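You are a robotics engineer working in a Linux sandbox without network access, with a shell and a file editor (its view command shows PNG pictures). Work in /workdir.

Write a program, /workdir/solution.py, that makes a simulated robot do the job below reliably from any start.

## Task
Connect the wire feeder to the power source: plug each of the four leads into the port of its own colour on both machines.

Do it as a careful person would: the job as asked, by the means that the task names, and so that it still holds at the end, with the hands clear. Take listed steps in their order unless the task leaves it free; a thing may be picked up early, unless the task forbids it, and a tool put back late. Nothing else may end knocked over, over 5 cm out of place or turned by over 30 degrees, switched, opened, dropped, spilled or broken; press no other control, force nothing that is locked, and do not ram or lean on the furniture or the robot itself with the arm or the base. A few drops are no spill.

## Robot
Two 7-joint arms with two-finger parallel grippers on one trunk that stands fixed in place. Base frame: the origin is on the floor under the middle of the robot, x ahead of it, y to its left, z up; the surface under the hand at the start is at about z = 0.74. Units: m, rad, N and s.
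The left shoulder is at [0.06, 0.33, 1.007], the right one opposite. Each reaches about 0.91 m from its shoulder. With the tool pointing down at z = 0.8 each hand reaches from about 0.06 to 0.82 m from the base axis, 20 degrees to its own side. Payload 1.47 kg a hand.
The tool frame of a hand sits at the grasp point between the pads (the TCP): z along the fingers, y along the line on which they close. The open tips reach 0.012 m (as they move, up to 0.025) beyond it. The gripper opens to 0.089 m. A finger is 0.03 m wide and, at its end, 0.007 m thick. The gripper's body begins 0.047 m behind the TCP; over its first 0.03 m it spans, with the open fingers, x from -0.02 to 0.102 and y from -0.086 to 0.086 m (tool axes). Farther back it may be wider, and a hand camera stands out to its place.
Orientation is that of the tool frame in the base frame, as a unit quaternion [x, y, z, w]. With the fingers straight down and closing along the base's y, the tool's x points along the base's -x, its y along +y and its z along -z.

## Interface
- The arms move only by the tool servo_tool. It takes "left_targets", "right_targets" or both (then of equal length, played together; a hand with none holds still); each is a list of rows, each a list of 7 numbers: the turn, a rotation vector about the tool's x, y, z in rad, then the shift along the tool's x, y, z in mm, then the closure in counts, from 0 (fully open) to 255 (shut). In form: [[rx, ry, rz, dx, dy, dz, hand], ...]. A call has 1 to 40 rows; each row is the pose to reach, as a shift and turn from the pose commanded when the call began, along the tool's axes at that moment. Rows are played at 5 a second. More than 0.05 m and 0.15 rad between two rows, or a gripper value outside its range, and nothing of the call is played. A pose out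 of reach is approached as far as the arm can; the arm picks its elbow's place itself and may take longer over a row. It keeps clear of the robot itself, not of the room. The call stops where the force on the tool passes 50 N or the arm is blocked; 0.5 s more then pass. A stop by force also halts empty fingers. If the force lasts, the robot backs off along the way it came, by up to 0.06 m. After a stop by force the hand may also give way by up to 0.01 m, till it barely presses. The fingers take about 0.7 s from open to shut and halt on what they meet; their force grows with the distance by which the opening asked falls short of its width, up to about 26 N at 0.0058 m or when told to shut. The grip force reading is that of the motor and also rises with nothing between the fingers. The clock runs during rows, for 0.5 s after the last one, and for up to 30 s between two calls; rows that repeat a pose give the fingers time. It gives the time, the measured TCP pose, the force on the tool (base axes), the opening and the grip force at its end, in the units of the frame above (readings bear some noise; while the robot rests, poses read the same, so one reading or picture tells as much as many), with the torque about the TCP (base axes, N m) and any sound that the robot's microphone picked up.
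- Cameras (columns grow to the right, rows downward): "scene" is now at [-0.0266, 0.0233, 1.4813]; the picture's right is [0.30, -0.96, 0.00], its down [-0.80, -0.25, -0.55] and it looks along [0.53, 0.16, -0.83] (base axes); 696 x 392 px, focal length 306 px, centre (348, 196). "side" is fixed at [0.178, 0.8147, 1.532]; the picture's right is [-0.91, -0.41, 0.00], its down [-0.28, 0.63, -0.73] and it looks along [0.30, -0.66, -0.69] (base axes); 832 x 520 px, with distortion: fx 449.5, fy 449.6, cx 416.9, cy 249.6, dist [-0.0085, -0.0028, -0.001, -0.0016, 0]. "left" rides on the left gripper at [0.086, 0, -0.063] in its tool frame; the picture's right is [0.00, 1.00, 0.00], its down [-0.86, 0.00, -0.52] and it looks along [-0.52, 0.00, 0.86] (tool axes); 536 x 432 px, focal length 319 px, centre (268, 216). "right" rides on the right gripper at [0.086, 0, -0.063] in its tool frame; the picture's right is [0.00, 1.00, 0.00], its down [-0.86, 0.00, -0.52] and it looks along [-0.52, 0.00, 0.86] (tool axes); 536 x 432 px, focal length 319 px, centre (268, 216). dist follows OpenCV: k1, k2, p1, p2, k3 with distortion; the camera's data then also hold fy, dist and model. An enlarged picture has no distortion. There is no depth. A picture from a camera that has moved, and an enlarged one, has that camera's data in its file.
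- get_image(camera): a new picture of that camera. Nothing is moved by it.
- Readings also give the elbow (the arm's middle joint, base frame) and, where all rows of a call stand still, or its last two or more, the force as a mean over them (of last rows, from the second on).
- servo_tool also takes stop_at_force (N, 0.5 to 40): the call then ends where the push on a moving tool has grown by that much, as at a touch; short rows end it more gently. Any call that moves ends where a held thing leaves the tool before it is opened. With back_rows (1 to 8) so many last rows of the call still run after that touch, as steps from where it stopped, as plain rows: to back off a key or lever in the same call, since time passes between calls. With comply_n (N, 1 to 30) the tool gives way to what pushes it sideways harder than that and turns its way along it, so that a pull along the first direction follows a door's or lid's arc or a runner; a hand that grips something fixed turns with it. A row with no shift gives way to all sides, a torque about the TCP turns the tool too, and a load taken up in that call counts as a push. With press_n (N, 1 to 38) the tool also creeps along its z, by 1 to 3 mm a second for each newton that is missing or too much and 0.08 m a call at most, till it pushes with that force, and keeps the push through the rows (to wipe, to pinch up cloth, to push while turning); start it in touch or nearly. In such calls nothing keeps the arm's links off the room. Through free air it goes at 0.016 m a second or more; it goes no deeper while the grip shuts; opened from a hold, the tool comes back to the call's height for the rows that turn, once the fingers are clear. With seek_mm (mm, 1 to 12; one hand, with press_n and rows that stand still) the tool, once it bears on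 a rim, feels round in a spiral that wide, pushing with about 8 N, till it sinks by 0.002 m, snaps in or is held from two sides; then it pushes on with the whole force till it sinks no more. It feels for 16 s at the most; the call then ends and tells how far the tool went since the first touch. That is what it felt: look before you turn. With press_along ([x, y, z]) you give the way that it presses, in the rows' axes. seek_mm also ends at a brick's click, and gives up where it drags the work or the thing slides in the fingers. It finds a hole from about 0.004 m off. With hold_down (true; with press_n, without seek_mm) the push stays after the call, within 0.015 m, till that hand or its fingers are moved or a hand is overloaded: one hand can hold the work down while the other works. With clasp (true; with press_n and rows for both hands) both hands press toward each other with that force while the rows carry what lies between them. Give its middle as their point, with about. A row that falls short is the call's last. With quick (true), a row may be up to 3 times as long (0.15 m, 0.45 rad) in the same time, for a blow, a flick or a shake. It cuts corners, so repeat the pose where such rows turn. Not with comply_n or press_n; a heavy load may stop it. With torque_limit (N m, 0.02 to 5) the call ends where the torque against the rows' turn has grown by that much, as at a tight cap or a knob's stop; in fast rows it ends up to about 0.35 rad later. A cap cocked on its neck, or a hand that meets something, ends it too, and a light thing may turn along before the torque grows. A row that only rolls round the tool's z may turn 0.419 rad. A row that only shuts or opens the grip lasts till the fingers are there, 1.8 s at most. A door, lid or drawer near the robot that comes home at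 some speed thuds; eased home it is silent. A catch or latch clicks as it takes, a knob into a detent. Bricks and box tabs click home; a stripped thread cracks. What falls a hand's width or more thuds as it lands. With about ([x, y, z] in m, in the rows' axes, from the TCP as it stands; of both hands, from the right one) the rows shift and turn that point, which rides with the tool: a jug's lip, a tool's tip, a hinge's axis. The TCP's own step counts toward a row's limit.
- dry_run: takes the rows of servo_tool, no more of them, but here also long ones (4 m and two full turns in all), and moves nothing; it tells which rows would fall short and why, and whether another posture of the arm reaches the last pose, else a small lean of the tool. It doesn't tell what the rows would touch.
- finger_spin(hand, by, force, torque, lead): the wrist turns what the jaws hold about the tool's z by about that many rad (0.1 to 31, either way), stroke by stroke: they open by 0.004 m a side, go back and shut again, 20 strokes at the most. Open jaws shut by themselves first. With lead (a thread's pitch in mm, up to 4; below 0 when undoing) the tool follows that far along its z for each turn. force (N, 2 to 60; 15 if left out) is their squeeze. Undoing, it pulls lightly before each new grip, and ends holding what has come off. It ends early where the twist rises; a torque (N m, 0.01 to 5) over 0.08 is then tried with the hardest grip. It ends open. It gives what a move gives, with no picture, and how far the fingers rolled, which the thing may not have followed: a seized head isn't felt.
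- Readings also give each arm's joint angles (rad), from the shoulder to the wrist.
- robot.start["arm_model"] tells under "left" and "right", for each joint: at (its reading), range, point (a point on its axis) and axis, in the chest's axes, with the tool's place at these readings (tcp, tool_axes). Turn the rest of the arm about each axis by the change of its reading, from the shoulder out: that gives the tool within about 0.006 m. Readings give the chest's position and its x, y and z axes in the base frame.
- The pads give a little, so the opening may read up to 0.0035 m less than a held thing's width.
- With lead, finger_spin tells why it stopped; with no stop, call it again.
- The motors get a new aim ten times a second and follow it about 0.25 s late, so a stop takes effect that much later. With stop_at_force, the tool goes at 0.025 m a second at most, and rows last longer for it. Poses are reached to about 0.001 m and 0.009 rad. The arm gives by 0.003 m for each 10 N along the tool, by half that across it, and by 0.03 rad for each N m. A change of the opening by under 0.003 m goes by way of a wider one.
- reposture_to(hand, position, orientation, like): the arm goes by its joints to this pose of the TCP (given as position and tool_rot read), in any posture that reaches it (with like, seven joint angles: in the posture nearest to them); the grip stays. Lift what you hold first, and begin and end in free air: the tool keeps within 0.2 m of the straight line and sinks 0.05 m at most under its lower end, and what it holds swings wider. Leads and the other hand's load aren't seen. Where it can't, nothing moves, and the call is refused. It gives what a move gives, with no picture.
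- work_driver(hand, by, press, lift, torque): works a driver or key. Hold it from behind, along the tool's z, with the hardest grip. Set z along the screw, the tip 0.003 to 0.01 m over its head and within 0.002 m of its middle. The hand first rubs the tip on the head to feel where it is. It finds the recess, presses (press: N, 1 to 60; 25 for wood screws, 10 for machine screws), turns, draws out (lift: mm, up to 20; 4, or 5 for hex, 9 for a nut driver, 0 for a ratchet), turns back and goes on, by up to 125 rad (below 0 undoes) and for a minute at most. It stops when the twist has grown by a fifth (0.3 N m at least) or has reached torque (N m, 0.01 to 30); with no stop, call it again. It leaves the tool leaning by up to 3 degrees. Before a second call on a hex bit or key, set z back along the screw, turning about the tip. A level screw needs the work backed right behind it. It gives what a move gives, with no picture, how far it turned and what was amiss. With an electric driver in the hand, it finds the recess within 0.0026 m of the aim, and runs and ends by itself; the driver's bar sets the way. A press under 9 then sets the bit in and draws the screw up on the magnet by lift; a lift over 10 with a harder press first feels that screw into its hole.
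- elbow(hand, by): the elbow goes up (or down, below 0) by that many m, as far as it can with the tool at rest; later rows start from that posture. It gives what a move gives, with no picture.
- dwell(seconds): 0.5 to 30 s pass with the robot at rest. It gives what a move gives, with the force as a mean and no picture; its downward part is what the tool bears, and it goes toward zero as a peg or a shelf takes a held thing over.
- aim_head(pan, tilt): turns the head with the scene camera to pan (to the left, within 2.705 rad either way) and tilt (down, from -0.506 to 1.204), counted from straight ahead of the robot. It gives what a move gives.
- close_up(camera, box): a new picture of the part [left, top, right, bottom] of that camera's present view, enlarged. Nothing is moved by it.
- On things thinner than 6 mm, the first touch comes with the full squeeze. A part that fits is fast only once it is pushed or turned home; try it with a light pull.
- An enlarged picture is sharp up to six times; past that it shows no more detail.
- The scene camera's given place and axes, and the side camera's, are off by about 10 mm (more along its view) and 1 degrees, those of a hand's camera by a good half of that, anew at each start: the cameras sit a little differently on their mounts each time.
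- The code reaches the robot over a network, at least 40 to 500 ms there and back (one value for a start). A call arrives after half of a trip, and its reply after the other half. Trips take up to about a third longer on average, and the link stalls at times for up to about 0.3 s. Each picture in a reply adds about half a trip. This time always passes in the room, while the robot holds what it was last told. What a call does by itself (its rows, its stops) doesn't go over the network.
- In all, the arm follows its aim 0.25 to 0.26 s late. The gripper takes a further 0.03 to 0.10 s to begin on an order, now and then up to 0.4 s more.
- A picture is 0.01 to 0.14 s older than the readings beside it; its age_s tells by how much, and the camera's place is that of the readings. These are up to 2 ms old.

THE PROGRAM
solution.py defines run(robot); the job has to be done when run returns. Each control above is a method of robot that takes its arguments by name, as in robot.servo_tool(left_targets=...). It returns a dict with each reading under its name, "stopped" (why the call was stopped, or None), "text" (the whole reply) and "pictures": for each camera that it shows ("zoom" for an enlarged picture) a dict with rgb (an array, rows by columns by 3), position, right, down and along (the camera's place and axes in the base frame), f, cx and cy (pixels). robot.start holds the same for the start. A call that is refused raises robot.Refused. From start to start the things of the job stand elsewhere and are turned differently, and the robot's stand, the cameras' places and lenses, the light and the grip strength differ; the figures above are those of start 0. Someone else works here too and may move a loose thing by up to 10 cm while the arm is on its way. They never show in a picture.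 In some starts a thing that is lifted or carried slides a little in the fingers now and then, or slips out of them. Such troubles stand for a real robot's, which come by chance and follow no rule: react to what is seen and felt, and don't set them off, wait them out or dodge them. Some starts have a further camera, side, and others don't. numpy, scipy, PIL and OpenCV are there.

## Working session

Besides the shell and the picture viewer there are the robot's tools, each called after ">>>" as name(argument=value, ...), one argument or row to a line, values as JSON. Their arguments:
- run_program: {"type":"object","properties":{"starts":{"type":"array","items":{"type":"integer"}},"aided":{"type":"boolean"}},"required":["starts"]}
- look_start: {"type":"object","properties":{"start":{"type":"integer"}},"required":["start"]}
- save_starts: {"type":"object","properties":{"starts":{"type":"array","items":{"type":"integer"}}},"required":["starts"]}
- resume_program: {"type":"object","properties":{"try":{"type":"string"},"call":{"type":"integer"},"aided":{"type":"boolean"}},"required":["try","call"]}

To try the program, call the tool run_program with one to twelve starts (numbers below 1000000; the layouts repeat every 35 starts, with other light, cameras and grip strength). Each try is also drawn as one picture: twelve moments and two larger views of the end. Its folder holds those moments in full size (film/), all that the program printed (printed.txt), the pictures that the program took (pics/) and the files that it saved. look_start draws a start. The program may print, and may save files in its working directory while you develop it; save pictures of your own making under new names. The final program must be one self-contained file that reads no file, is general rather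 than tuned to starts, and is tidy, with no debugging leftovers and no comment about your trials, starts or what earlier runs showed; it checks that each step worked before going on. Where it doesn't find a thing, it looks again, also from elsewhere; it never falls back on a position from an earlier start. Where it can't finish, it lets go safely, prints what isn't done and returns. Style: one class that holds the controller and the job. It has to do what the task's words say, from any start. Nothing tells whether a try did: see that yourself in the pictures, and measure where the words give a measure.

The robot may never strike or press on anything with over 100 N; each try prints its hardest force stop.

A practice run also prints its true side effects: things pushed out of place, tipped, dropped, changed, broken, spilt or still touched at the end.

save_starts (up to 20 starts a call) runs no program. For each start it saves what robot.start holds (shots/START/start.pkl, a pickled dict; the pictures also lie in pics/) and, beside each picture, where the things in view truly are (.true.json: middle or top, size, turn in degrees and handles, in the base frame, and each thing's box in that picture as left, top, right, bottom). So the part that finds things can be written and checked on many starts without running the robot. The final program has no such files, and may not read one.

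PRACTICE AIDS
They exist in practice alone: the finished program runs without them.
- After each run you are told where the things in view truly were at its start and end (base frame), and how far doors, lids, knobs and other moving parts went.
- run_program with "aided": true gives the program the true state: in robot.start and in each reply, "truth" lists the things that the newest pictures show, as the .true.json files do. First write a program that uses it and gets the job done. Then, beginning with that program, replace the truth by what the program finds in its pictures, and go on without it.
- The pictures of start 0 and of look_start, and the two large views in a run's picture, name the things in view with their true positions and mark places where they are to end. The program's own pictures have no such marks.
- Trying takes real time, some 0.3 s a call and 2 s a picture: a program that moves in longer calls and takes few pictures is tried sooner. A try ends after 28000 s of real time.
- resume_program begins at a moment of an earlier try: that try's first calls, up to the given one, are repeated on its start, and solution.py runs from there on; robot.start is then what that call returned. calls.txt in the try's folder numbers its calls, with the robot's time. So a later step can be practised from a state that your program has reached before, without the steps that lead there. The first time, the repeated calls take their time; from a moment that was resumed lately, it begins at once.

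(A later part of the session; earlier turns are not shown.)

```bash
cd /workdir && ls && cat build.sh && wc -l src/*.py && cat src/p0_head.py src/p1_ctrl.py src/p2_cam.py
```

```text
__pycache__
build.sh
my
pics
runs
shots
solution.py
src
start0
#!/bin/bash
cd /workdir; cat src/p*.py > solution.py; python3 -m py_compile solution.py
   91 src/p0_head.py
  109 src/p1_ctrl.py
   75 src/p2_cam.py
  204 src/p3_mach.py
   33 src/p4_room.py
  154 src/p5_leads.py
  150 src/p6_plan.py
  164 src/p7_act.py
   31 src/p8_job.py
   45 src/p9_dev.py
 1056 total
"""Plug four leads into the ports of their own colour on two machines."""
import functools
import itertools
from collections import Counter
from types import SimpleNamespace as Record

import cv2
import numpy as np
from scipy import ndimage, optimize
from scipy.spatial import cKDTree
from scipy.spatial.transform import Rotation

HANDS = {"left": 1, "right": -1}
UP = np.array([0.0, 0.0, 1.0])
NOMINAL_TABLE = 0.74
WOOD = np.array([170.0, 138.0, 102.0], np.float32)

# A plug is a ferrule, a barrel and a pin; its place is the middle of its barrel.
COLOURS = ("red", "yellow", "blue", "black")
BARREL_RADIUS = {"red": 0.0075, "yellow": 0.007, "blue": 0.0075, "black": 0.009}
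PIN_RADIUS = {"red": 0.003, "yellow": 0.0025, "blue": 0.003, "black": 0.004}
CABLE_RADIUS = {"red": 0.004, "yellow": 0.003, "blue": 0.004, "black": 0.0045}
BARREL_HALF = 0.015
PIN_LENGTH = 0.014
PIN_TIP = BARREL_HALF + PIN_LENGTH
FERRULE_END = BARREL_HALF + 0.01
CABLE_LENGTH = 0.55

# A machine is a box with a row of four port discs on its front panel.
PORT_HEIGHT = 0.05
PORT_PITCH = 0.064
PORT_RADIUS = 0.017
MACHINE_HALF_WIDTH = 0.14
MACHINE_DEPTH = 0.26
MACHINE_HEIGHT = 0.23

# The hand, in tool axes. The heel is the corner of the fingertips that is lowest in a leaning grasp.
CAMERA_PLACE = np.array([0.086, 0.0, -0.063])
CAMERA_TILT = 0.544
HEEL = np.array([-0.015, 0.0, 0.0247])
OPENINGS = (0.0, 0.0056, 0.0118, 0.0188, 0.0257, 0.0371, 0.0536, 0.0718, 0.0887)
CLOSURES = (255, 240, 220, 200, 180, 150, 100, 50, 0)
WIDE = OPENINGS[-1]

# How a plug is taken: leans of the fingers toward the pin, the barrel's length that stays free in
# front of them, and the play between each open pad and the barrel.
LEANS = (0.96, 0.85, 1.06)
FREE_NOSE = 0.0035
PLAY = 0.004
STAGE_GAP = 0.035

# Viewpoints for calibration: yaw, lean and roll of the hand, distance, and the panel's angle over the middle.
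STATIONS = ((0.15, 0.7, 0.0, 0.38, 0.4), (0.6, 1.0, 0.15, 0.32, 0.35), (0.35, 1.25, -0.2, 0.26, 0.05),
            (0.0, 0.88, 0.0, 0.23, 0.4), (-0.55, 1.05, -0.2, 0.31, 0.2))

# Viewpoints over the table: the cameras' distance from the panels, from the middle, and their height.
SURVEYS = ((0.13, 0.28, 0.44), (0.2, 0.2, 0.42), (0.05, 0.38, 0.46), (0.17, 0.42, 0.5))


def unit(vector):
    return vector / np.linalg.norm(vector)


def heading(yaw, rise=0.0):
    """The unit vector with this compass angle and this angle over the horizontal."""
    return np.array([np.cos(yaw) * np.cos(rise), np.sin(yaw) * np.cos(rise), np.sin(rise)])


def wrap(angle):
    return (angle + np.pi) % (2 * np.pi) - np.pi


def hand_axes(yaw, lean, roll=0.0):
    """Tool axes with the camera toward yaw, the fingers leaning that way, rolled about that way."""
    return Rotation.from_euler("ZXY", [yaw, roll, -lean]).as_matrix() @ np.diag([1.0, -1.0, -1.0])


class LeadPlugger:
    """The controller of both arms, and the job that it does."""

    def __init__(self, robot):
        self.robot = robot
        self.readings = robot.start
        self.aim = {hand: self.pose(hand) for hand in HANDS}
        self.opening = {hand: WIDE for hand in HANDS}
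        self.mount = {camera: np.zeros(6) for camera in ("scene", *HANDS)}
        self.gains = {camera: np.ones(3, np.float32) for camera in self.mount}
        self.table = NOMINAL_TABLE
        self.machines = []
        self.setbacks = Counter()

    # ---------------------------------------------------------------- controller

    def pose(self, hand):
        """The measured place and axes of a tool."""
        return (np.array(self.readings[hand + "_position"], float),
                Rotation.from_quat(self.readings[hand + "_tool_rot"]).as_matrix())

    def force(self, hand):
        return np.array(self.readings[hand + "_contact_force"], float)

    def heard(self, sound):
        return any(line.startswith("heard") and sound in line for line in self.readings["text"].splitlines())

    @staticmethod
    def apart(first, second):
        """The distance and the angle between two poses."""
        return np.linalg.norm(first[0] - second[0]), Rotation.from_matrix(first[1].T @ second[1]).magnitude()

    def subdivide(self, path, step, turn):
        """Poses at most a step and a turn apart along a path, without its first one."""
        poses = []
        for begin, end in zip(path, path[1:]):
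            distance, angle = self.apart(begin, end)
            count = max(1, int(np.ceil(max(distance / step, angle / turn))))
            swing = Rotation.from_matrix(begin[1].T @ end[1]).as_rotvec()
            for part in np.arange(1, count + 1) / count:
                poses.append((begin[0] + part * (end[0] - begin[0]),
                              begin[1] @ Rotation.from_rotvec(part * swing).as_matrix()))
        return poses

    def rows(self, hand, poses):
        place, axes = self.aim[hand]
        closure = int(round(np.interp(self.opening[hand], OPENINGS, CLOSURES)))
        return {hand + "_targets": [[*Rotation.from_matrix(axes.T @ turn).as_rotvec().tolist(),
                                     *(1000 * axes.T @ (goal - place)).tolist(), closure]
                                    for goal, turn in poses]}

    def move(self, hand, *path, step=0.04, turn=0.13, rest=1, **options):
        """Take a tool through the poses of a path. Tells whether it came to the end."""
        poses = self.subdivide([self.aim[hand], *path], step, turn)
        poses += poses[-1:] * rest
        for first in range(0, len(poses), 40):
            part = poses[first:first + 40]
            self.readings = self.robot.servo_tool(**self.rows(hand, part), **options)
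            measured = self.pose(hand)
            self.trace(hand, part[-1], options)  # DEV
            if self.readings["stopped"] or "press_n" in options:
                if "row's line" in self.readings["text"]:
                    line = self.subdivide([self.aim[hand], *part], 0.0003, 0.01)
                    measured = min(line, key=lambda pose: np.dot(self.apart(pose, measured), (1.0, 0.05)))
                self.aim[hand] = measured
                return False
            self.aim[hand] = part[-1]
        return True

    def reaches(self, hand, *path):
        """Whether the arm can follow a path from where it is."""
        poses = self.subdivide([self.aim[hand], *path], 0.2, 0.5)
        try:
            text = self.robot.dry_run(**self.rows(hand, poses))["text"]
            if "every row is in reach" not in text: self.log('  dry', hand, len(poses), text[:260].replace('\n', ' | '))  # DEV
            return "every row is in reach" in text
        except self.robot.Refused:
            return False

    def set_opening(self, hand, width):
        """Open or shut the fingers on the spot. Gives the opening that they came to."""
        self.opening[hand] = width
        self.move(hand, self.aim[hand], rest=2)
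        return self.readings[hand + "_grip_width"]

    def reposture(self, hand, pose):
        """Go to a pose in free air by the joints, with the elbow upright and the wrist in mid-range."""
        try:
            self.readings = self.robot.reposture_to(
                hand=hand, position=pose[0].tolist(), like=[0.0, -0.4, 0.0, 1.9, 0.0, 1.4, 0.0],
                orientation=Rotation.from_matrix(pose[1]).as_quat().tolist())
        except self.robot.Refused:
            return False
        arrived = self.apart(pose, self.pose(hand))[0] < 0.005
        self.aim[hand] = pose if arrived else self.pose(hand)
        return arrived

    def settle(self, hand, pose):
        """Take out what is left of the error with which the arm has come to a pose."""
        for _ in range(2):
            error = pose[0] - self.pose(hand)[0]
            if not 0.0006 < np.linalg.norm(error) < 0.006:
                break
            self.move(hand, (self.aim[hand][0] + error, pose[1]), step=0.001, stop_at_force=6)

    def shifted(self, hand, shift):
        return self.aim[hand][0] + shift, self.aim[hand][1]

    @staticmethod
    def park_pose(hand):
        return np.array([0.33, 0.46 * HANDS[hand], 1.14]), hand_axes(0.0, 0.26)

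    def withdraw(self, hand, pose):
        """Raise an empty hand over the machines, open it, and bring it to a pose in an easy posture."""
        if self.aim[hand][0][2] < self.table + MACHINE_HEIGHT + 0.06:
            self.move(hand, self.shifted(hand, (self.table + MACHINE_HEIGHT + 0.08 - self.aim[hand][0][2]) * UP), rest=0)
        self.opening[hand] = WIDE
        if not self.reposture(hand, pose):
            self.log('reposture refused', hand, self.readings[hand + '_joint angles'])  # DEV
            self.move(hand, pose)
            self.reposture(hand, pose)
        self.move(hand, pose, rest=2)

    # ------------------------------------------------------------------- cameras

    def view(self, camera, picture):
        view = Record(camera=camera, rgb=np.asarray(picture["rgb"], np.float32), f=picture["f"],
                      centre=np.array([picture["cx"], picture["cy"]]) - 0.5,
                      place=np.array(picture["position"], float),
                      axes=np.column_stack([picture["right"], picture["down"], picture["along"]]))
        if camera in HANDS:
            view.tool, view.opening = self.pose(camera), self.readings[camera + "_grip_width"]
        self.balance(view)
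        return view

    def balance(self, view):
        """Take the camera's colour cast out of a view, judging it by the table's top."""
        pixels = np.dstack(np.meshgrid(*(np.arange(0, size, 6) for size in view.rgb.shape[1::-1])))
        x, y, _ = np.moveaxis(self.cast(view, pixels, self.table), -1, 0)
        rgb = view.rgb[::6, ::6]
        wood = (np.abs(x - 0.47) < 0.2) & (np.abs(y) < 0.45) & self.is_wood(rgb, 2.0) & (rgb[..., 0] > 70)
        if wood.mean() > 0.1:
            gains = WOOD / np.median(rgb[wood], axis=0)
            self.gains[view.camera] = (gains / gains.mean()).astype(np.float32)
        view.rgb = view.rgb * self.gains[view.camera]

    def look(self, camera, box=None):
        """A new view from a camera, of the whole picture or of a box in it."""
        if box is None:
            reply = self.robot.get_image(camera=camera)
        else:
            reply = self.robot.close_up(camera=camera, box=[int(edge) for edge in box])
        self.truth = reply.get('truth', [])  # DEV
        return self.view(camera, reply["pictures"][camera if box is None else "zoom"])

    def eye(self, view):
        """The place and axes of a view's camera, corrected for how it sits on its mount."""
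        mount = self.mount[view.camera]
        return view.place + view.axes @ mount[:3], view.axes @ Rotation.from_rotvec(mount[3:]).as_matrix()

    def project(self, view, points):
        place, axes = self.eye(view)
        local = (points - place) @ axes
        return view.centre + view.f * local[..., :2] / np.maximum(local[..., 2:], 1e-3)

    def cast(self, view, pixels, height):
        """Where the rays of pixels meet a level plane."""
        place, axes = self.eye(view)
        rays = (pixels - view.centre) / view.f @ axes[:, :2].T + axes[:, 2]
        return place + rays * (height - place[2]) / np.minimum(rays[..., 2:], -1e-3)

    def sample(self, view, points, image=None):
        """The picture's values at a grid of points in the room; NaN outside the picture."""
        pixels = np.clip(self.project(view, points), -1e4, 1e4).astype(np.float32)
        return cv2.remap(view.rgb if image is None else image, pixels[..., 0], pixels[..., 1],
                         cv2.INTER_LINEAR, borderValue=(np.nan,) * 4)

    @staticmethod
    def chroma(rgb):
        """The logarithms of red over green and of green over blue."""
        red, green, blue = np.moveaxis(np.log(rgb + 8.0), -1, 0)
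        return red - green, green - blue

    def is_wood(self, rgb, leeway):
        (warm, sunny), (wood_warm, wood_sunny) = self.chroma(rgb), self.chroma(WOOD)
        return (np.abs(warm - wood_warm) < 0.11 * leeway) & (np.abs(sunny - wood_sunny) < 0.17 * leeway)

    def tint(self, rgb, colour):
        """From 0 to 1, how clearly pixels are red, yellow or blue, whatever their brightness."""
        warm, sunny = self.chroma(rgb)
        if colour == "red":
            excess = warm - 0.3 * np.maximum(sunny, 0) - 0.48
        elif colour == "yellow":
            excess = np.minimum(sunny - np.maximum(warm, 0.15) - 0.42, 0.65 - warm)
        else:
            excess = np.minimum(-sunny - 0.2, 0.05 - warm)
        return np.clip(0.5 + excess / 0.4, 0, 1)
```

```bash
cd /workdir && cat src/p3_mach.py src/p4_room.py src/p5_leads.py
```

```text
    # ------------------------------------------------------------------ machines

    @staticmethod
    def panel_axes(machine):
        """The way into a machine's ports, and the way to the left along its panel."""
        return heading(machine.yaw), heading(machine.yaw + np.pi / 2)

    def port(self, machine, colour):
        return machine.middle + self.panel_axes(machine)[1] * PORT_PITCH * (machine.order.index(colour) - 1.5)

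    def rings(self, machine, middle, radii, count):
        """Points on circles in a panel, by direction and radius."""
        angles = np.linspace(0, 2 * np.pi, count, endpoint=False)
        spokes = np.outer(np.cos(angles), self.panel_axes(machine)[1]) + np.outer(np.sin(angles), UP)
        return middle + spokes[:, None, :] * np.asarray(radii)[None, :, None]

    def discs(self, view, colour):
        """Places at port height of the blobs that have a port's colour, size and shape."""
        mask = (self.tint(cv2.GaussianBlur(view.rgb, (0, 0), 0.7), colour) > 0.6).astype(np.uint8)
        places = []
        for outline in cv2.findContours(mask, cv2.RETR_EXTERNAL, cv2.CHAIN_APPROX_NONE)[0]:
            middle, sides, _ = cv2.minAreaRect(outline)
            place = self.cast(view, np.array(middle), self.table + PORT_HEIGHT)
            diameter = 2 * PORT_RADIUS * view.f / ((place - view.place) @ view.axes[:, 2])
            if 0.6 < (max(sides) + 1) / diameter < 1.5 and (min(sides) + 1) / diameter > 0.25:
                places.append(place)
        return places

    def panels(self, view):
        """The machines whose whole row of ports a view shows, roughly placed."""
        bright, found = COLOURS[:3], []
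        for places in itertools.product(*(self.discs(view, colour) for colour in bright)):
            places = np.array(places)
            first, last = places[np.argmin(places[:, 1])], places[np.argmax(places[:, 1])]
            if not 1.7 < np.linalg.norm(last - first) / PORT_PITCH < 3.3:
                continue
            left = unit(last - first)
            slots = np.rint((places - first) @ left / PORT_PITCH).astype(int)
            origins = places - np.outer(slots, left) * PORT_PITCH
            if len(set(slots)) < 3 or np.abs(origins - origins.mean(0)).max() > 0.008:
                continue
            rivals = []
            for spare in set(range(slots.max() - 3, 4)) - set(slots):
                row = dict(zip([*slots, spare], COLOURS))
                machine = Record(middle=origins.mean(0) + left * PORT_PITCH * (min(row) + 1.5),
                                 yaw=np.arctan2(-left[0], left[1]), order=[row[slot] for slot in sorted(row)],
                                 plugged=set())
                black = self.spot_port(view, machine, "black", 0.012)
                if black is not None:
                    light = np.nan_to_num(self.sample(view, self.rings(machine, black, (0.01, 0.023), 24))).max(-1)
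                    rivals.append((np.percentile(light[:, 1], 30) / (np.percentile(light[:, 0], 80) + 1), machine))
            contrast, machine = max(rivals, key=lambda rival: rival[0], default=(0.0, None))
            if contrast > 1.15:
                found.append(machine)
        return found

    def port_likeness(self, rgb, colour):
        """From 0 to 1, how much a patch of a panel looks like the disc of a port."""
        if colour != "black":
            return self.tint(rgb, colour)
        light = rgb.max(-1)
        return np.clip(1.6 - 1.8 * light / (np.nanpercentile(light, 75) + 1), 0, 1)

    def spot_port(self, view, machine, colour, reach):
        """The point of a panel, within reach of where a port should be, that most looks like its middle."""
        cell, left = 0.001, self.panel_axes(machine)[1]
        border = int(1.3 * PORT_RADIUS / cell)
        steps = cell * np.arange(-border - int(reach / cell), border + int(reach / cell) + 1)
        grid = self.port(machine, colour) + steps[None, :, None] * left + steps[:, None, None] * UP
        patch = self.sample(view, grid)
        if np.isnan(patch).mean() > 0.4:
            return None
        radius = cell * np.hypot(*np.mgrid[-border:border + 1, -border:border + 1])
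        disc, rim = radius < PORT_RADIUS, (radius >= PORT_RADIUS) & (radius < border * cell)
        match = cv2.matchTemplate(np.nan_to_num(self.port_likeness(patch, colour)).astype(np.float32),
                                  (disc / disc.sum() - rim / rim.sum()).astype(np.float32), cv2.TM_CCORR)
        row, column = np.unravel_index(match.argmax(), match.shape)
        return grid[row + border, column + border] if match.max() > 0.25 else None

    def sight_port(self, view, machine, colour, reach):
        """The pixel of a port's middle, from a fit to the edge of its disc; None if it isn't in plain view."""
        middle = self.spot_port(view, machine, colour, reach)
        if middle is None:
            return None
        radii = PORT_RADIUS + np.linspace(-0.004, 0.004, 81)
        angles = np.linspace(0, 2 * np.pi, 72, endpoint=False)
        shape = np.column_stack([np.cos(angles), np.sin(angles), np.ones(72), np.cos(2 * angles), np.sin(2 * angles)])
        for _ in range(2):
            spokes = self.sample(view, self.rings(machine, middle, radii, 72))
            if np.isnan(spokes).any():
                return None
            inner, outer = spokes[:, :12].mean(1), spokes[:, -12:].mean(1)
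            contrast = np.median(inner - outer, axis=0)
            strength = (inner - outer) @ contrast
            inside = (spokes - outer[:, None]) @ contrast / np.maximum(strength, 1.0)[:, None]
            edge = radii[0] + np.clip(2 * inside - 0.5, 0, 1).mean(1) * np.ptp(radii)
            plain = strength > 0.5 * contrast @ contrast
            good = plain
            for limit in (0.0015, 0.0008, 0.0005):
                if good.sum() < 50:
                    return None
                fit = np.linalg.lstsq(shape[good], edge[good], rcond=None)[0]
                good = plain & (np.abs(shape @ fit - edge) < limit)
            middle = middle + fit[0] * self.panel_axes(machine)[1] + fit[1] * UP
        return self.project(view, middle)

    def port_sightings(self, view, afresh):
        """The ports that a view shows: found afresh, or looked up where the machines are thought to be."""
        sightings = []
        for shown in self.panels(view) if afresh else self.machines:
            machine = min(self.machines, key=lambda known: np.linalg.norm(known.middle - shown.middle))
            for colour in COLOURS:
                pixel = self.sight_port(view, shown, colour, 0.006)
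                if pixel is not None:
                    sightings.append((view, machine, colour, pixel))
        return sightings

    def calibrate(self, views):
        """Fit the cameras' mounts, the machines' places and the table's height to the ports in the views.

        Gives for each hand how unsure the place of its camera still is, in m.
        """
        def misses(values):
            self.mount.update(zip(HANDS, values[:12].reshape(2, 6)))
            self.table = values[12]
            for machine, (x, y, yaw) in zip(self.machines, values[13:].reshape(2, 3)):
                machine.middle, machine.yaw = np.array([x, y, self.table + PORT_HEIGHT]), yaw
            pixels = [(self.project(view, self.port(machine, colour)) - pixel) / 0.15
                      for view, machine, colour, pixel in sightings]
            return np.concatenate([*pixels, values[:12] / np.tile([0.02] * 3 + [0.04] * 3, 2),
                                   (values[12:] - guess[12:]) / 0.2])

        for afresh in (True, False):
            sightings = [sighting for view in views for sighting in self.port_sightings(view, afresh)]
            guess = np.concatenate([*(self.mount[hand] for hand in HANDS), [self.table],
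                                    *([*machine.middle[:2], machine.yaw] for machine in self.machines)])
            fit = optimize.least_squares(misses, guess, x_scale=0.01, loss="soft_l1", f_scale=2.0)
            misses(fit.x)
        spread = np.sqrt(np.diag(np.linalg.pinv(fit.jac.T @ fit.jac)))
        self.log('calib', len(sightings), 'rms px', 0.15 * np.sqrt(np.mean(fit.fun[:2 * len(sightings)] ** 2)), 'x', fit.x, 'sd', spread)  # DEV
        return dict(zip(HANDS, (spread[:3].max(), spread[6:9].max())))

    def note_machines(self, view):
        """Take the rough places of the machines from a view. Tells whether both are known now."""
        for shown in self.panels(view):
            known = [machine for machine in self.machines if np.linalg.norm(machine.middle - shown.middle) < 0.15]
            if not known and len(self.machines) < 2:
                self.machines.append(shown)
            elif known and known[0].order == shown.order:
                known[0].middle, known[0].yaw = shown.middle, shown.yaw
        self.machines.sort(key=lambda machine: -machine.middle[1])
        return len(self.machines) == 2

    def find_machines(self):
        """Find both machines with the head's camera: first ahead, then farther round."""
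        height, width = self.robot.start["pictures"]["scene"]["rgb"].shape[:2]
        for pan, tilt in ((0.1, 0.85), (0.5, 0.85), (-0.35, 0.85), (0.1, 0.55), (0.1, 1.15)):
            self.readings = self.robot.aim_head(pan=pan, tilt=tilt)
            for margin in (0.27, 0.15):
                box = np.array([margin, margin, 1 - margin, 1 - margin]) * [width, height, width, height]
                if self.note_machines(self.look("scene", box)):
                    return True
        return False

    @staticmethod
    def viewpoint(target, axes, distance, above=0.0):
        """The pose with these axes whose camera sees a target at a distance, an angle above its middle."""
        ray = np.array([-np.sin(CAMERA_TILT - above), 0.0, np.cos(CAMERA_TILT - above)])
        return target - axes @ (CAMERA_PLACE + distance * ray), axes

    def tour(self, hand, machine):
        """Views of a machine's panel from several sides, as far as the hand gets there."""
        views = []
        for yaw, lean, roll, distance, above in STATIONS:
            axes = hand_axes(machine.yaw + HANDS[hand] * yaw, lean, HANDS[hand] * roll)
            pose = self.viewpoint(machine.middle, axes, distance, above)
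            if self.path_clearance([self.aim[hand], pose], WIDE) > 0.04 and self.reaches(hand, pose):
                if self.move(hand, pose, rest=3):
                    views.append(self.look(hand))
                    self.note_machines(views[-1])
            else: self.log('station skipped', hand, yaw, lean, self.path_clearance([self.aim[hand], pose], WIDE))  # DEV
        self.withdraw(hand, self.park_pose(hand))
        return views

    def measure_machines(self):
        """Find the machines, and calibrate both hand cameras on their ports. Tells whether that worked."""
        views = [self.view(hand, self.robot.start["pictures"][hand]) for hand in HANDS]
        for hand in HANDS:
            self.withdraw(hand, self.park_pose(hand))
        if not self.find_machines():
            return False
        for view in views:
            self.note_machines(view)
        unsure = list(HANDS)
        for machines in (self.machines[:], self.machines[::-1], self.machines[:]):
            for hand, machine in zip(HANDS, machines):
                if hand in unsure:
                    views += self.tour(hand, machine)
            spread = self.calibrate(views)
            unsure = [hand for hand in HANDS if spread[hand] > 0.0004]
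            if not unsure:
                break
        return max(spread.values()) < 0.0015

    # ----------------------------------------------------------------- clearance

    @staticmethod
    @functools.lru_cache
    def hand_points(opening):
        """Points on the outline of a hand and its wrist, in tool axes."""
        half = opening / 2
        boxes = [((-0.016, 0.016), half + 0.007, (0.0, 0.025)), ((-0.016, 0.016), half + 0.02, (-0.03, 0.015)),
                 ((-0.008, 0.008), 0.055 + 0.7 * half, (-0.07, -0.04)), ((-0.024, 0.024), 0.052, (-0.1, -0.047)),
                 ((-0.04, 0.04), 0.052, (-0.19, -0.1)), ((-0.058, 0.0), 0.018, (-0.123, -0.084)),
                 ((0.07, 0.112), 0.02, (-0.105, -0.075)), ((0.07, 0.102), 0.02, (-0.075, -0.062))]
        points = [point for x, y, z in boxes
                  for point in itertools.product(np.linspace(*x, 3), (-y, 0.0, y), np.linspace(*z, 4))]
        points += [(radius * np.cos(angle), radius * np.sin(angle), z) for angle in np.arange(16) * np.pi / 8
                   for radius, z in ((0.06, -0.2), (0.075, -0.23), (0.08, -0.26), (0.075, -0.3))]
        return np.array(points)

    def machine_distance(self, points):
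        """How far points are from the nearer machine; below 0 inside of it."""
        distances = []
        for machine in self.machines:
            local = (points - machine.middle) @ np.column_stack([*self.panel_axes(machine), UP])
            half = np.array([MACHINE_DEPTH / 2, MACHINE_HALF_WIDTH, MACHINE_HEIGHT])
            beyond = np.abs(local - [MACHINE_DEPTH / 2 - 0.003, 0.0, -PORT_HEIGHT]) - half
            distances.append(np.linalg.norm(np.maximum(beyond, 0), axis=-1) + np.minimum(beyond.max(-1), 0))
        return np.min(distances, axis=0)

    def path_clearance(self, path, opening, *load):
        """How near a hand, with the points of its load, comes to the machines along a path."""
        outline = np.vstack([self.hand_points(opening), *load])
        poses = [path[0], *self.subdivide(path, 0.015, 0.08)]
        return self.machine_distance(np.array([place + outline @ axes.T for place, axes in poses])).min()

    # --------------------------------------------------------------------- leads

    def without_fingers(self, view):
        """A hand camera's picture with NaN where its own fingers are."""
        place, axes = view.tool
        half = view.opening / 2
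        tip = np.interp(view.opening, (0.03, 0.06, WIDE), (0.026, 0.023, 0.014))
        corners = np.array([(x, half + y, tip - z) for x in (-0.017, 0.017)
                            for y, z in ((-0.001, 0.0), (0.009, 0.0), (0.016, 0.01), (0.035, 0.06), (-0.001, 0.06))])
        image = view.rgb.copy()
        for side in (1, -1):
            pixels = self.project(view, place + (corners * (1, side, 1)) @ axes.T)
            cv2.fillConvexPoly(image, cv2.convexHull(np.rint(pixels).astype(np.int32)), (np.nan,) * 3)
        return image

    def screens(self):
        """The corners of the bodies that hide the table: the machines and the plugs in their ports."""
        for machine in self.machines:
            frame = np.array([*self.panel_axes(machine), UP])
            width = MACHINE_HALF_WIDTH + 0.003
            yield machine.middle + np.array(list(itertools.product(
                (-0.006, MACHINE_DEPTH), (-width, width), (-PORT_HEIGHT, MACHINE_HEIGHT - PORT_HEIGHT)))) @ frame
            for colour in machine.plugged:
                yield self.port(machine, colour) + np.array(list(itertools.product(
                    (-2 * BARREL_HALF, 0.0), (-0.01, 0.01), (-0.01, 0.01)))) @ frame

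    def chart(self, views, middle, extent, cell):
        """A map of the table from hand views: how much each cell looks like each lead, and where it is bare."""
        origin = middle[:2] - extent
        x, y = np.meshgrid(*(origin[k] + cell * np.arange(int(2 * extent[k] / cell)) for k in (0, 1)), indexing="ij")
        level = self.table + 0.0075
        grid = np.dstack([x, y, np.full_like(x, level)])
        layers = np.zeros((5, *x.shape), np.float32)
        nearest = np.full(x.shape, np.inf)
        for view in views:
            eye = self.eye(view)[0]
            rgb = self.sample(view, grid, self.without_fingers(view))
            for corners in self.screens():
                drop = np.maximum(eye[2] - corners[:, 2:], 0.02)
                shadow = eye[:2] + (corners[:, :2] - eye[:2]) * (eye[2] - level) / drop
                outline = cv2.convexHull(np.rint((shadow - origin) / cell).astype(np.int32)[:, ::-1].copy())
                cv2.fillConvexPoly(rgb, outline, (np.nan,) * 3)
            rgb = cv2.GaussianBlur(rgb, (3, 3), 0.6)
            distance = np.where(np.isnan(rgb[..., 0]), np.inf, np.linalg.norm(grid - eye, axis=-1) / view.f)
            better = distance < nearest
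            layers[:, better] = self.sort_colours(np.nan_to_num(rgb), cell)[:, better]
            nearest = np.minimum(nearest, distance)
        bare = cv2.medianBlur(layers[4].astype(np.uint8), 5)
        broad = cv2.findNonZero(cv2.morphologyEx(bare, cv2.MORPH_OPEN, np.ones((int(0.025 / cell),) * 2, np.uint8)))
        top = np.zeros_like(bare)
        if broad is not None:
            cv2.fillConvexPoly(top, cv2.convexHull(broad), 1)
        layers = top * ndimage.grey_closing(layers, (1, *[int(0.0035 / cell) | 1] * 2))
        return Record(origin=origin, cell=cell, like=dict(zip(COLOURS, layers)), lead=layers[:4].max(0),
                      bare=(bare * top).astype(np.float32))

    def sort_colours(self, rgb, cell):
        """A layer for each lead's colour and one for bare wood, from a picture of the table from above."""
        wood = self.is_wood(rgb, 1.0) & (rgb[..., 0] > 30)
        if not wood.any():
            return np.zeros((5, *wood.shape))
        typical = np.median(rgb[wood], axis=0)
        weight = (wood & (rgb[..., 0] > 0.55 * typical[0])).astype(np.float32)[..., None]
        window = (int(0.06 / cell),) * 2
        local = (cv2.blur(rgb * weight, window) + 0.02 * typical) / (cv2.blur(weight, window)[..., None] + 0.02)
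        rgb = rgb * WOOD / local
        tints = [self.tint(rgb, colour) for colour in COLOURS[:3]]
        tinted = np.max(tints, axis=0)
        warmth = np.maximum(rgb[..., 0] - 0.6 * rgb[..., 2], 0.3 * rgb.max(-1)) / (WOOD[0] - 0.6 * WOOD[2])
        fringe = ndimage.maximum_filter(tints[2], int(0.004 / cell) | 1)
        black = np.clip(0.5 + (0.48 - warmth) / 0.3, 0, 1) * np.clip(1.5 - 3 * np.maximum(tinted, 0.6 * fringe), 0, 1)
        return np.array([*tints, black, self.is_wood(rgb, 1.3) & (np.maximum(tinted, black) < 0.5)])

    @staticmethod
    def read(chart, layer, points):
        cells = np.moveaxis((points[..., :2] - chart.origin) / chart.cell, -1, 0)
        return ndimage.map_coordinates(layer, cells, order=1)

    @staticmethod
    def spread(place, yaw, along, across):
        """A grid of points on the table, at distances along and across a heading from a place."""
        return (place[:2] + np.asarray(along)[:, None, None] * heading(yaw)[:2]
                + np.asarray(across)[None, :, None] * heading(yaw + np.pi / 2)[:2])

    def fit_plug(self, chart, colour, place):
        """The plug that best explains the chart near a place, with a score of how well it does."""
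        radius, layer = BARREL_RADIUS[colour], chart.like[colour]
        along, across = np.arange(-0.0215, 0.022, 0.001), np.arange(-radius - 0.0045, radius + 0.005, 0.001)
        u, v = np.abs(along)[:, None], np.abs(across)[None, :]
        barrel, flanks = (u < BARREL_HALF) & (v < radius), (u < BARREL_HALF) & (v > radius)
        shoulders = (u > BARREL_HALF) & (v > 0.6 * radius)
        weights = (1.0 * barrel - 0.7 * flanks - 0.7 * shoulders) / barrel.sum()

        def misfit(pose):
            return -np.sum(weights * self.read(chart, layer, self.spread(pose[:2] / 1000, pose[2] / 20, along, across)))

        guess = min((np.array([*(1000 * (place + shift * heading(yaw)[:2])), 20 * yaw])
                     for yaw in np.arange(12) * np.pi / 12 for shift in (-0.006, 0.0, 0.006)), key=misfit)
        fit = optimize.minimize(misfit, guess, method="Nelder-Mead", options={
            "initial_simplex": np.vstack([guess, guess + 2 * np.eye(3)]), "xatol": 0.05, "fatol": 1e-3})
        place, yaw = fit.x[:2] / 1000, fit.x[2] / 20

        def trace(layer, way, distances, width):
            points = self.spread(place, way, distances, np.linspace(-width, width, 7))
            return self.read(chart, layer, points).max(1).mean()

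        tails = [trace(layer, way, -np.linspace(0.029, 0.042, 8), 0.005) for way in (yaw, yaw + np.pi)]
        pins = [trace(chart.like["yellow"], way, np.linspace(0.019, 0.025, 5), 0.002) for way in (yaw, yaw + np.pi)]
        end = int(np.argmax(np.array(tails) + 0.7 * np.array(pins)))
        patch = self.read(chart, layer, self.spread(place, yaw, along, across))
        ends = max(patch[shoulders & (side * along[:, None] > 0.018) & (v < radius)].mean() for side in (1, -1))
        fullness = min(patch[barrel & (side * across > 0.45 * radius) & (half * along[:, None] > 0)].mean()
                       for side in (1, -1) for half in (1, -1))
        return Record(colour=colour, place=np.append(place, self.table + radius), yaw=wrap(yaw + np.pi * end),
                      parts=np.round([-fit.fun, fullness, ends, tails[end], tails[1 - end], pins[end], pins[1 - end]], 2),  # DEV
                      score=0.5 * (fullness - fit.fun) + 0.3 * (min(tails[end], 0.8) - 0.8) - 0.5 * max(ends - 0.3, 0))

    def find_plugs(self, chart, colour):
        """The loose plugs of a colour that a chart shows, the surest first."""
        layer = chart.like[colour]
        blob = (cv2.GaussianBlur(layer, (0, 0), 0.65 * BARREL_RADIUS[colour] / chart.cell)
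                - 0.6 * ndimage.uniform_filter(layer, int(0.05 / chart.cell)))
        peaks = np.argwhere((blob == ndimage.maximum_filter(blob, int(0.02 / chart.cell))) & (blob > 0.45))
        plugs = []
        for peak in sorted(peaks, key=lambda peak: -blob[tuple(peak)])[:14]:
            place = chart.origin + peak * chart.cell
            around = self.spread(place, 0.0, *[np.linspace(-0.03, 0.03, 9)] * 2)
            if self.read(chart, chart.bare, around).mean() > 0.2:
                plugs.append(self.fit_plug(chart, colour, place))
        self.cands = plugs  # DEV
        kept = []
        for plug in sorted(plugs, key=lambda plug: -plug.score):
            if plug.score > 0.55 and all(np.linalg.norm(plug.place - other.place) > 0.02 for other in kept):
                kept.append(plug)
        return kept

    def follow_cable(self, chart, plug):
        """Points along a plug's cable as (distance from the plug, place, heading toward the plug)."""
        place, yaw, missed, points = plug.place - FERRULE_END * heading(plug.yaw), plug.yaw, 0, []
        bends = np.linspace(-0.6, 0.6, 25)
        for length in np.arange(FERRULE_END + 0.01, 0.26, 0.01):
            fits = np.array([self.read(chart, chart.like[plug.colour], self.spread(
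                place, yaw + bend, np.linspace(-0.016, -0.006, 5), np.linspace(-0.005, 0.005, 9))).mean(0)
                @ np.hanning(11)[1:-1] / 5 for bend in bends])
            best = np.argmax(fits - 0.15 * bends ** 2)
            missed = 0 if fits[best] > 0.35 else missed + 1
            if missed > 4:
                break
            yaw += 0.0 if missed else bends[best]
            place = place - 0.01 * heading(yaw)
            if not missed:
                points.append((length, place, yaw))
        return points
```

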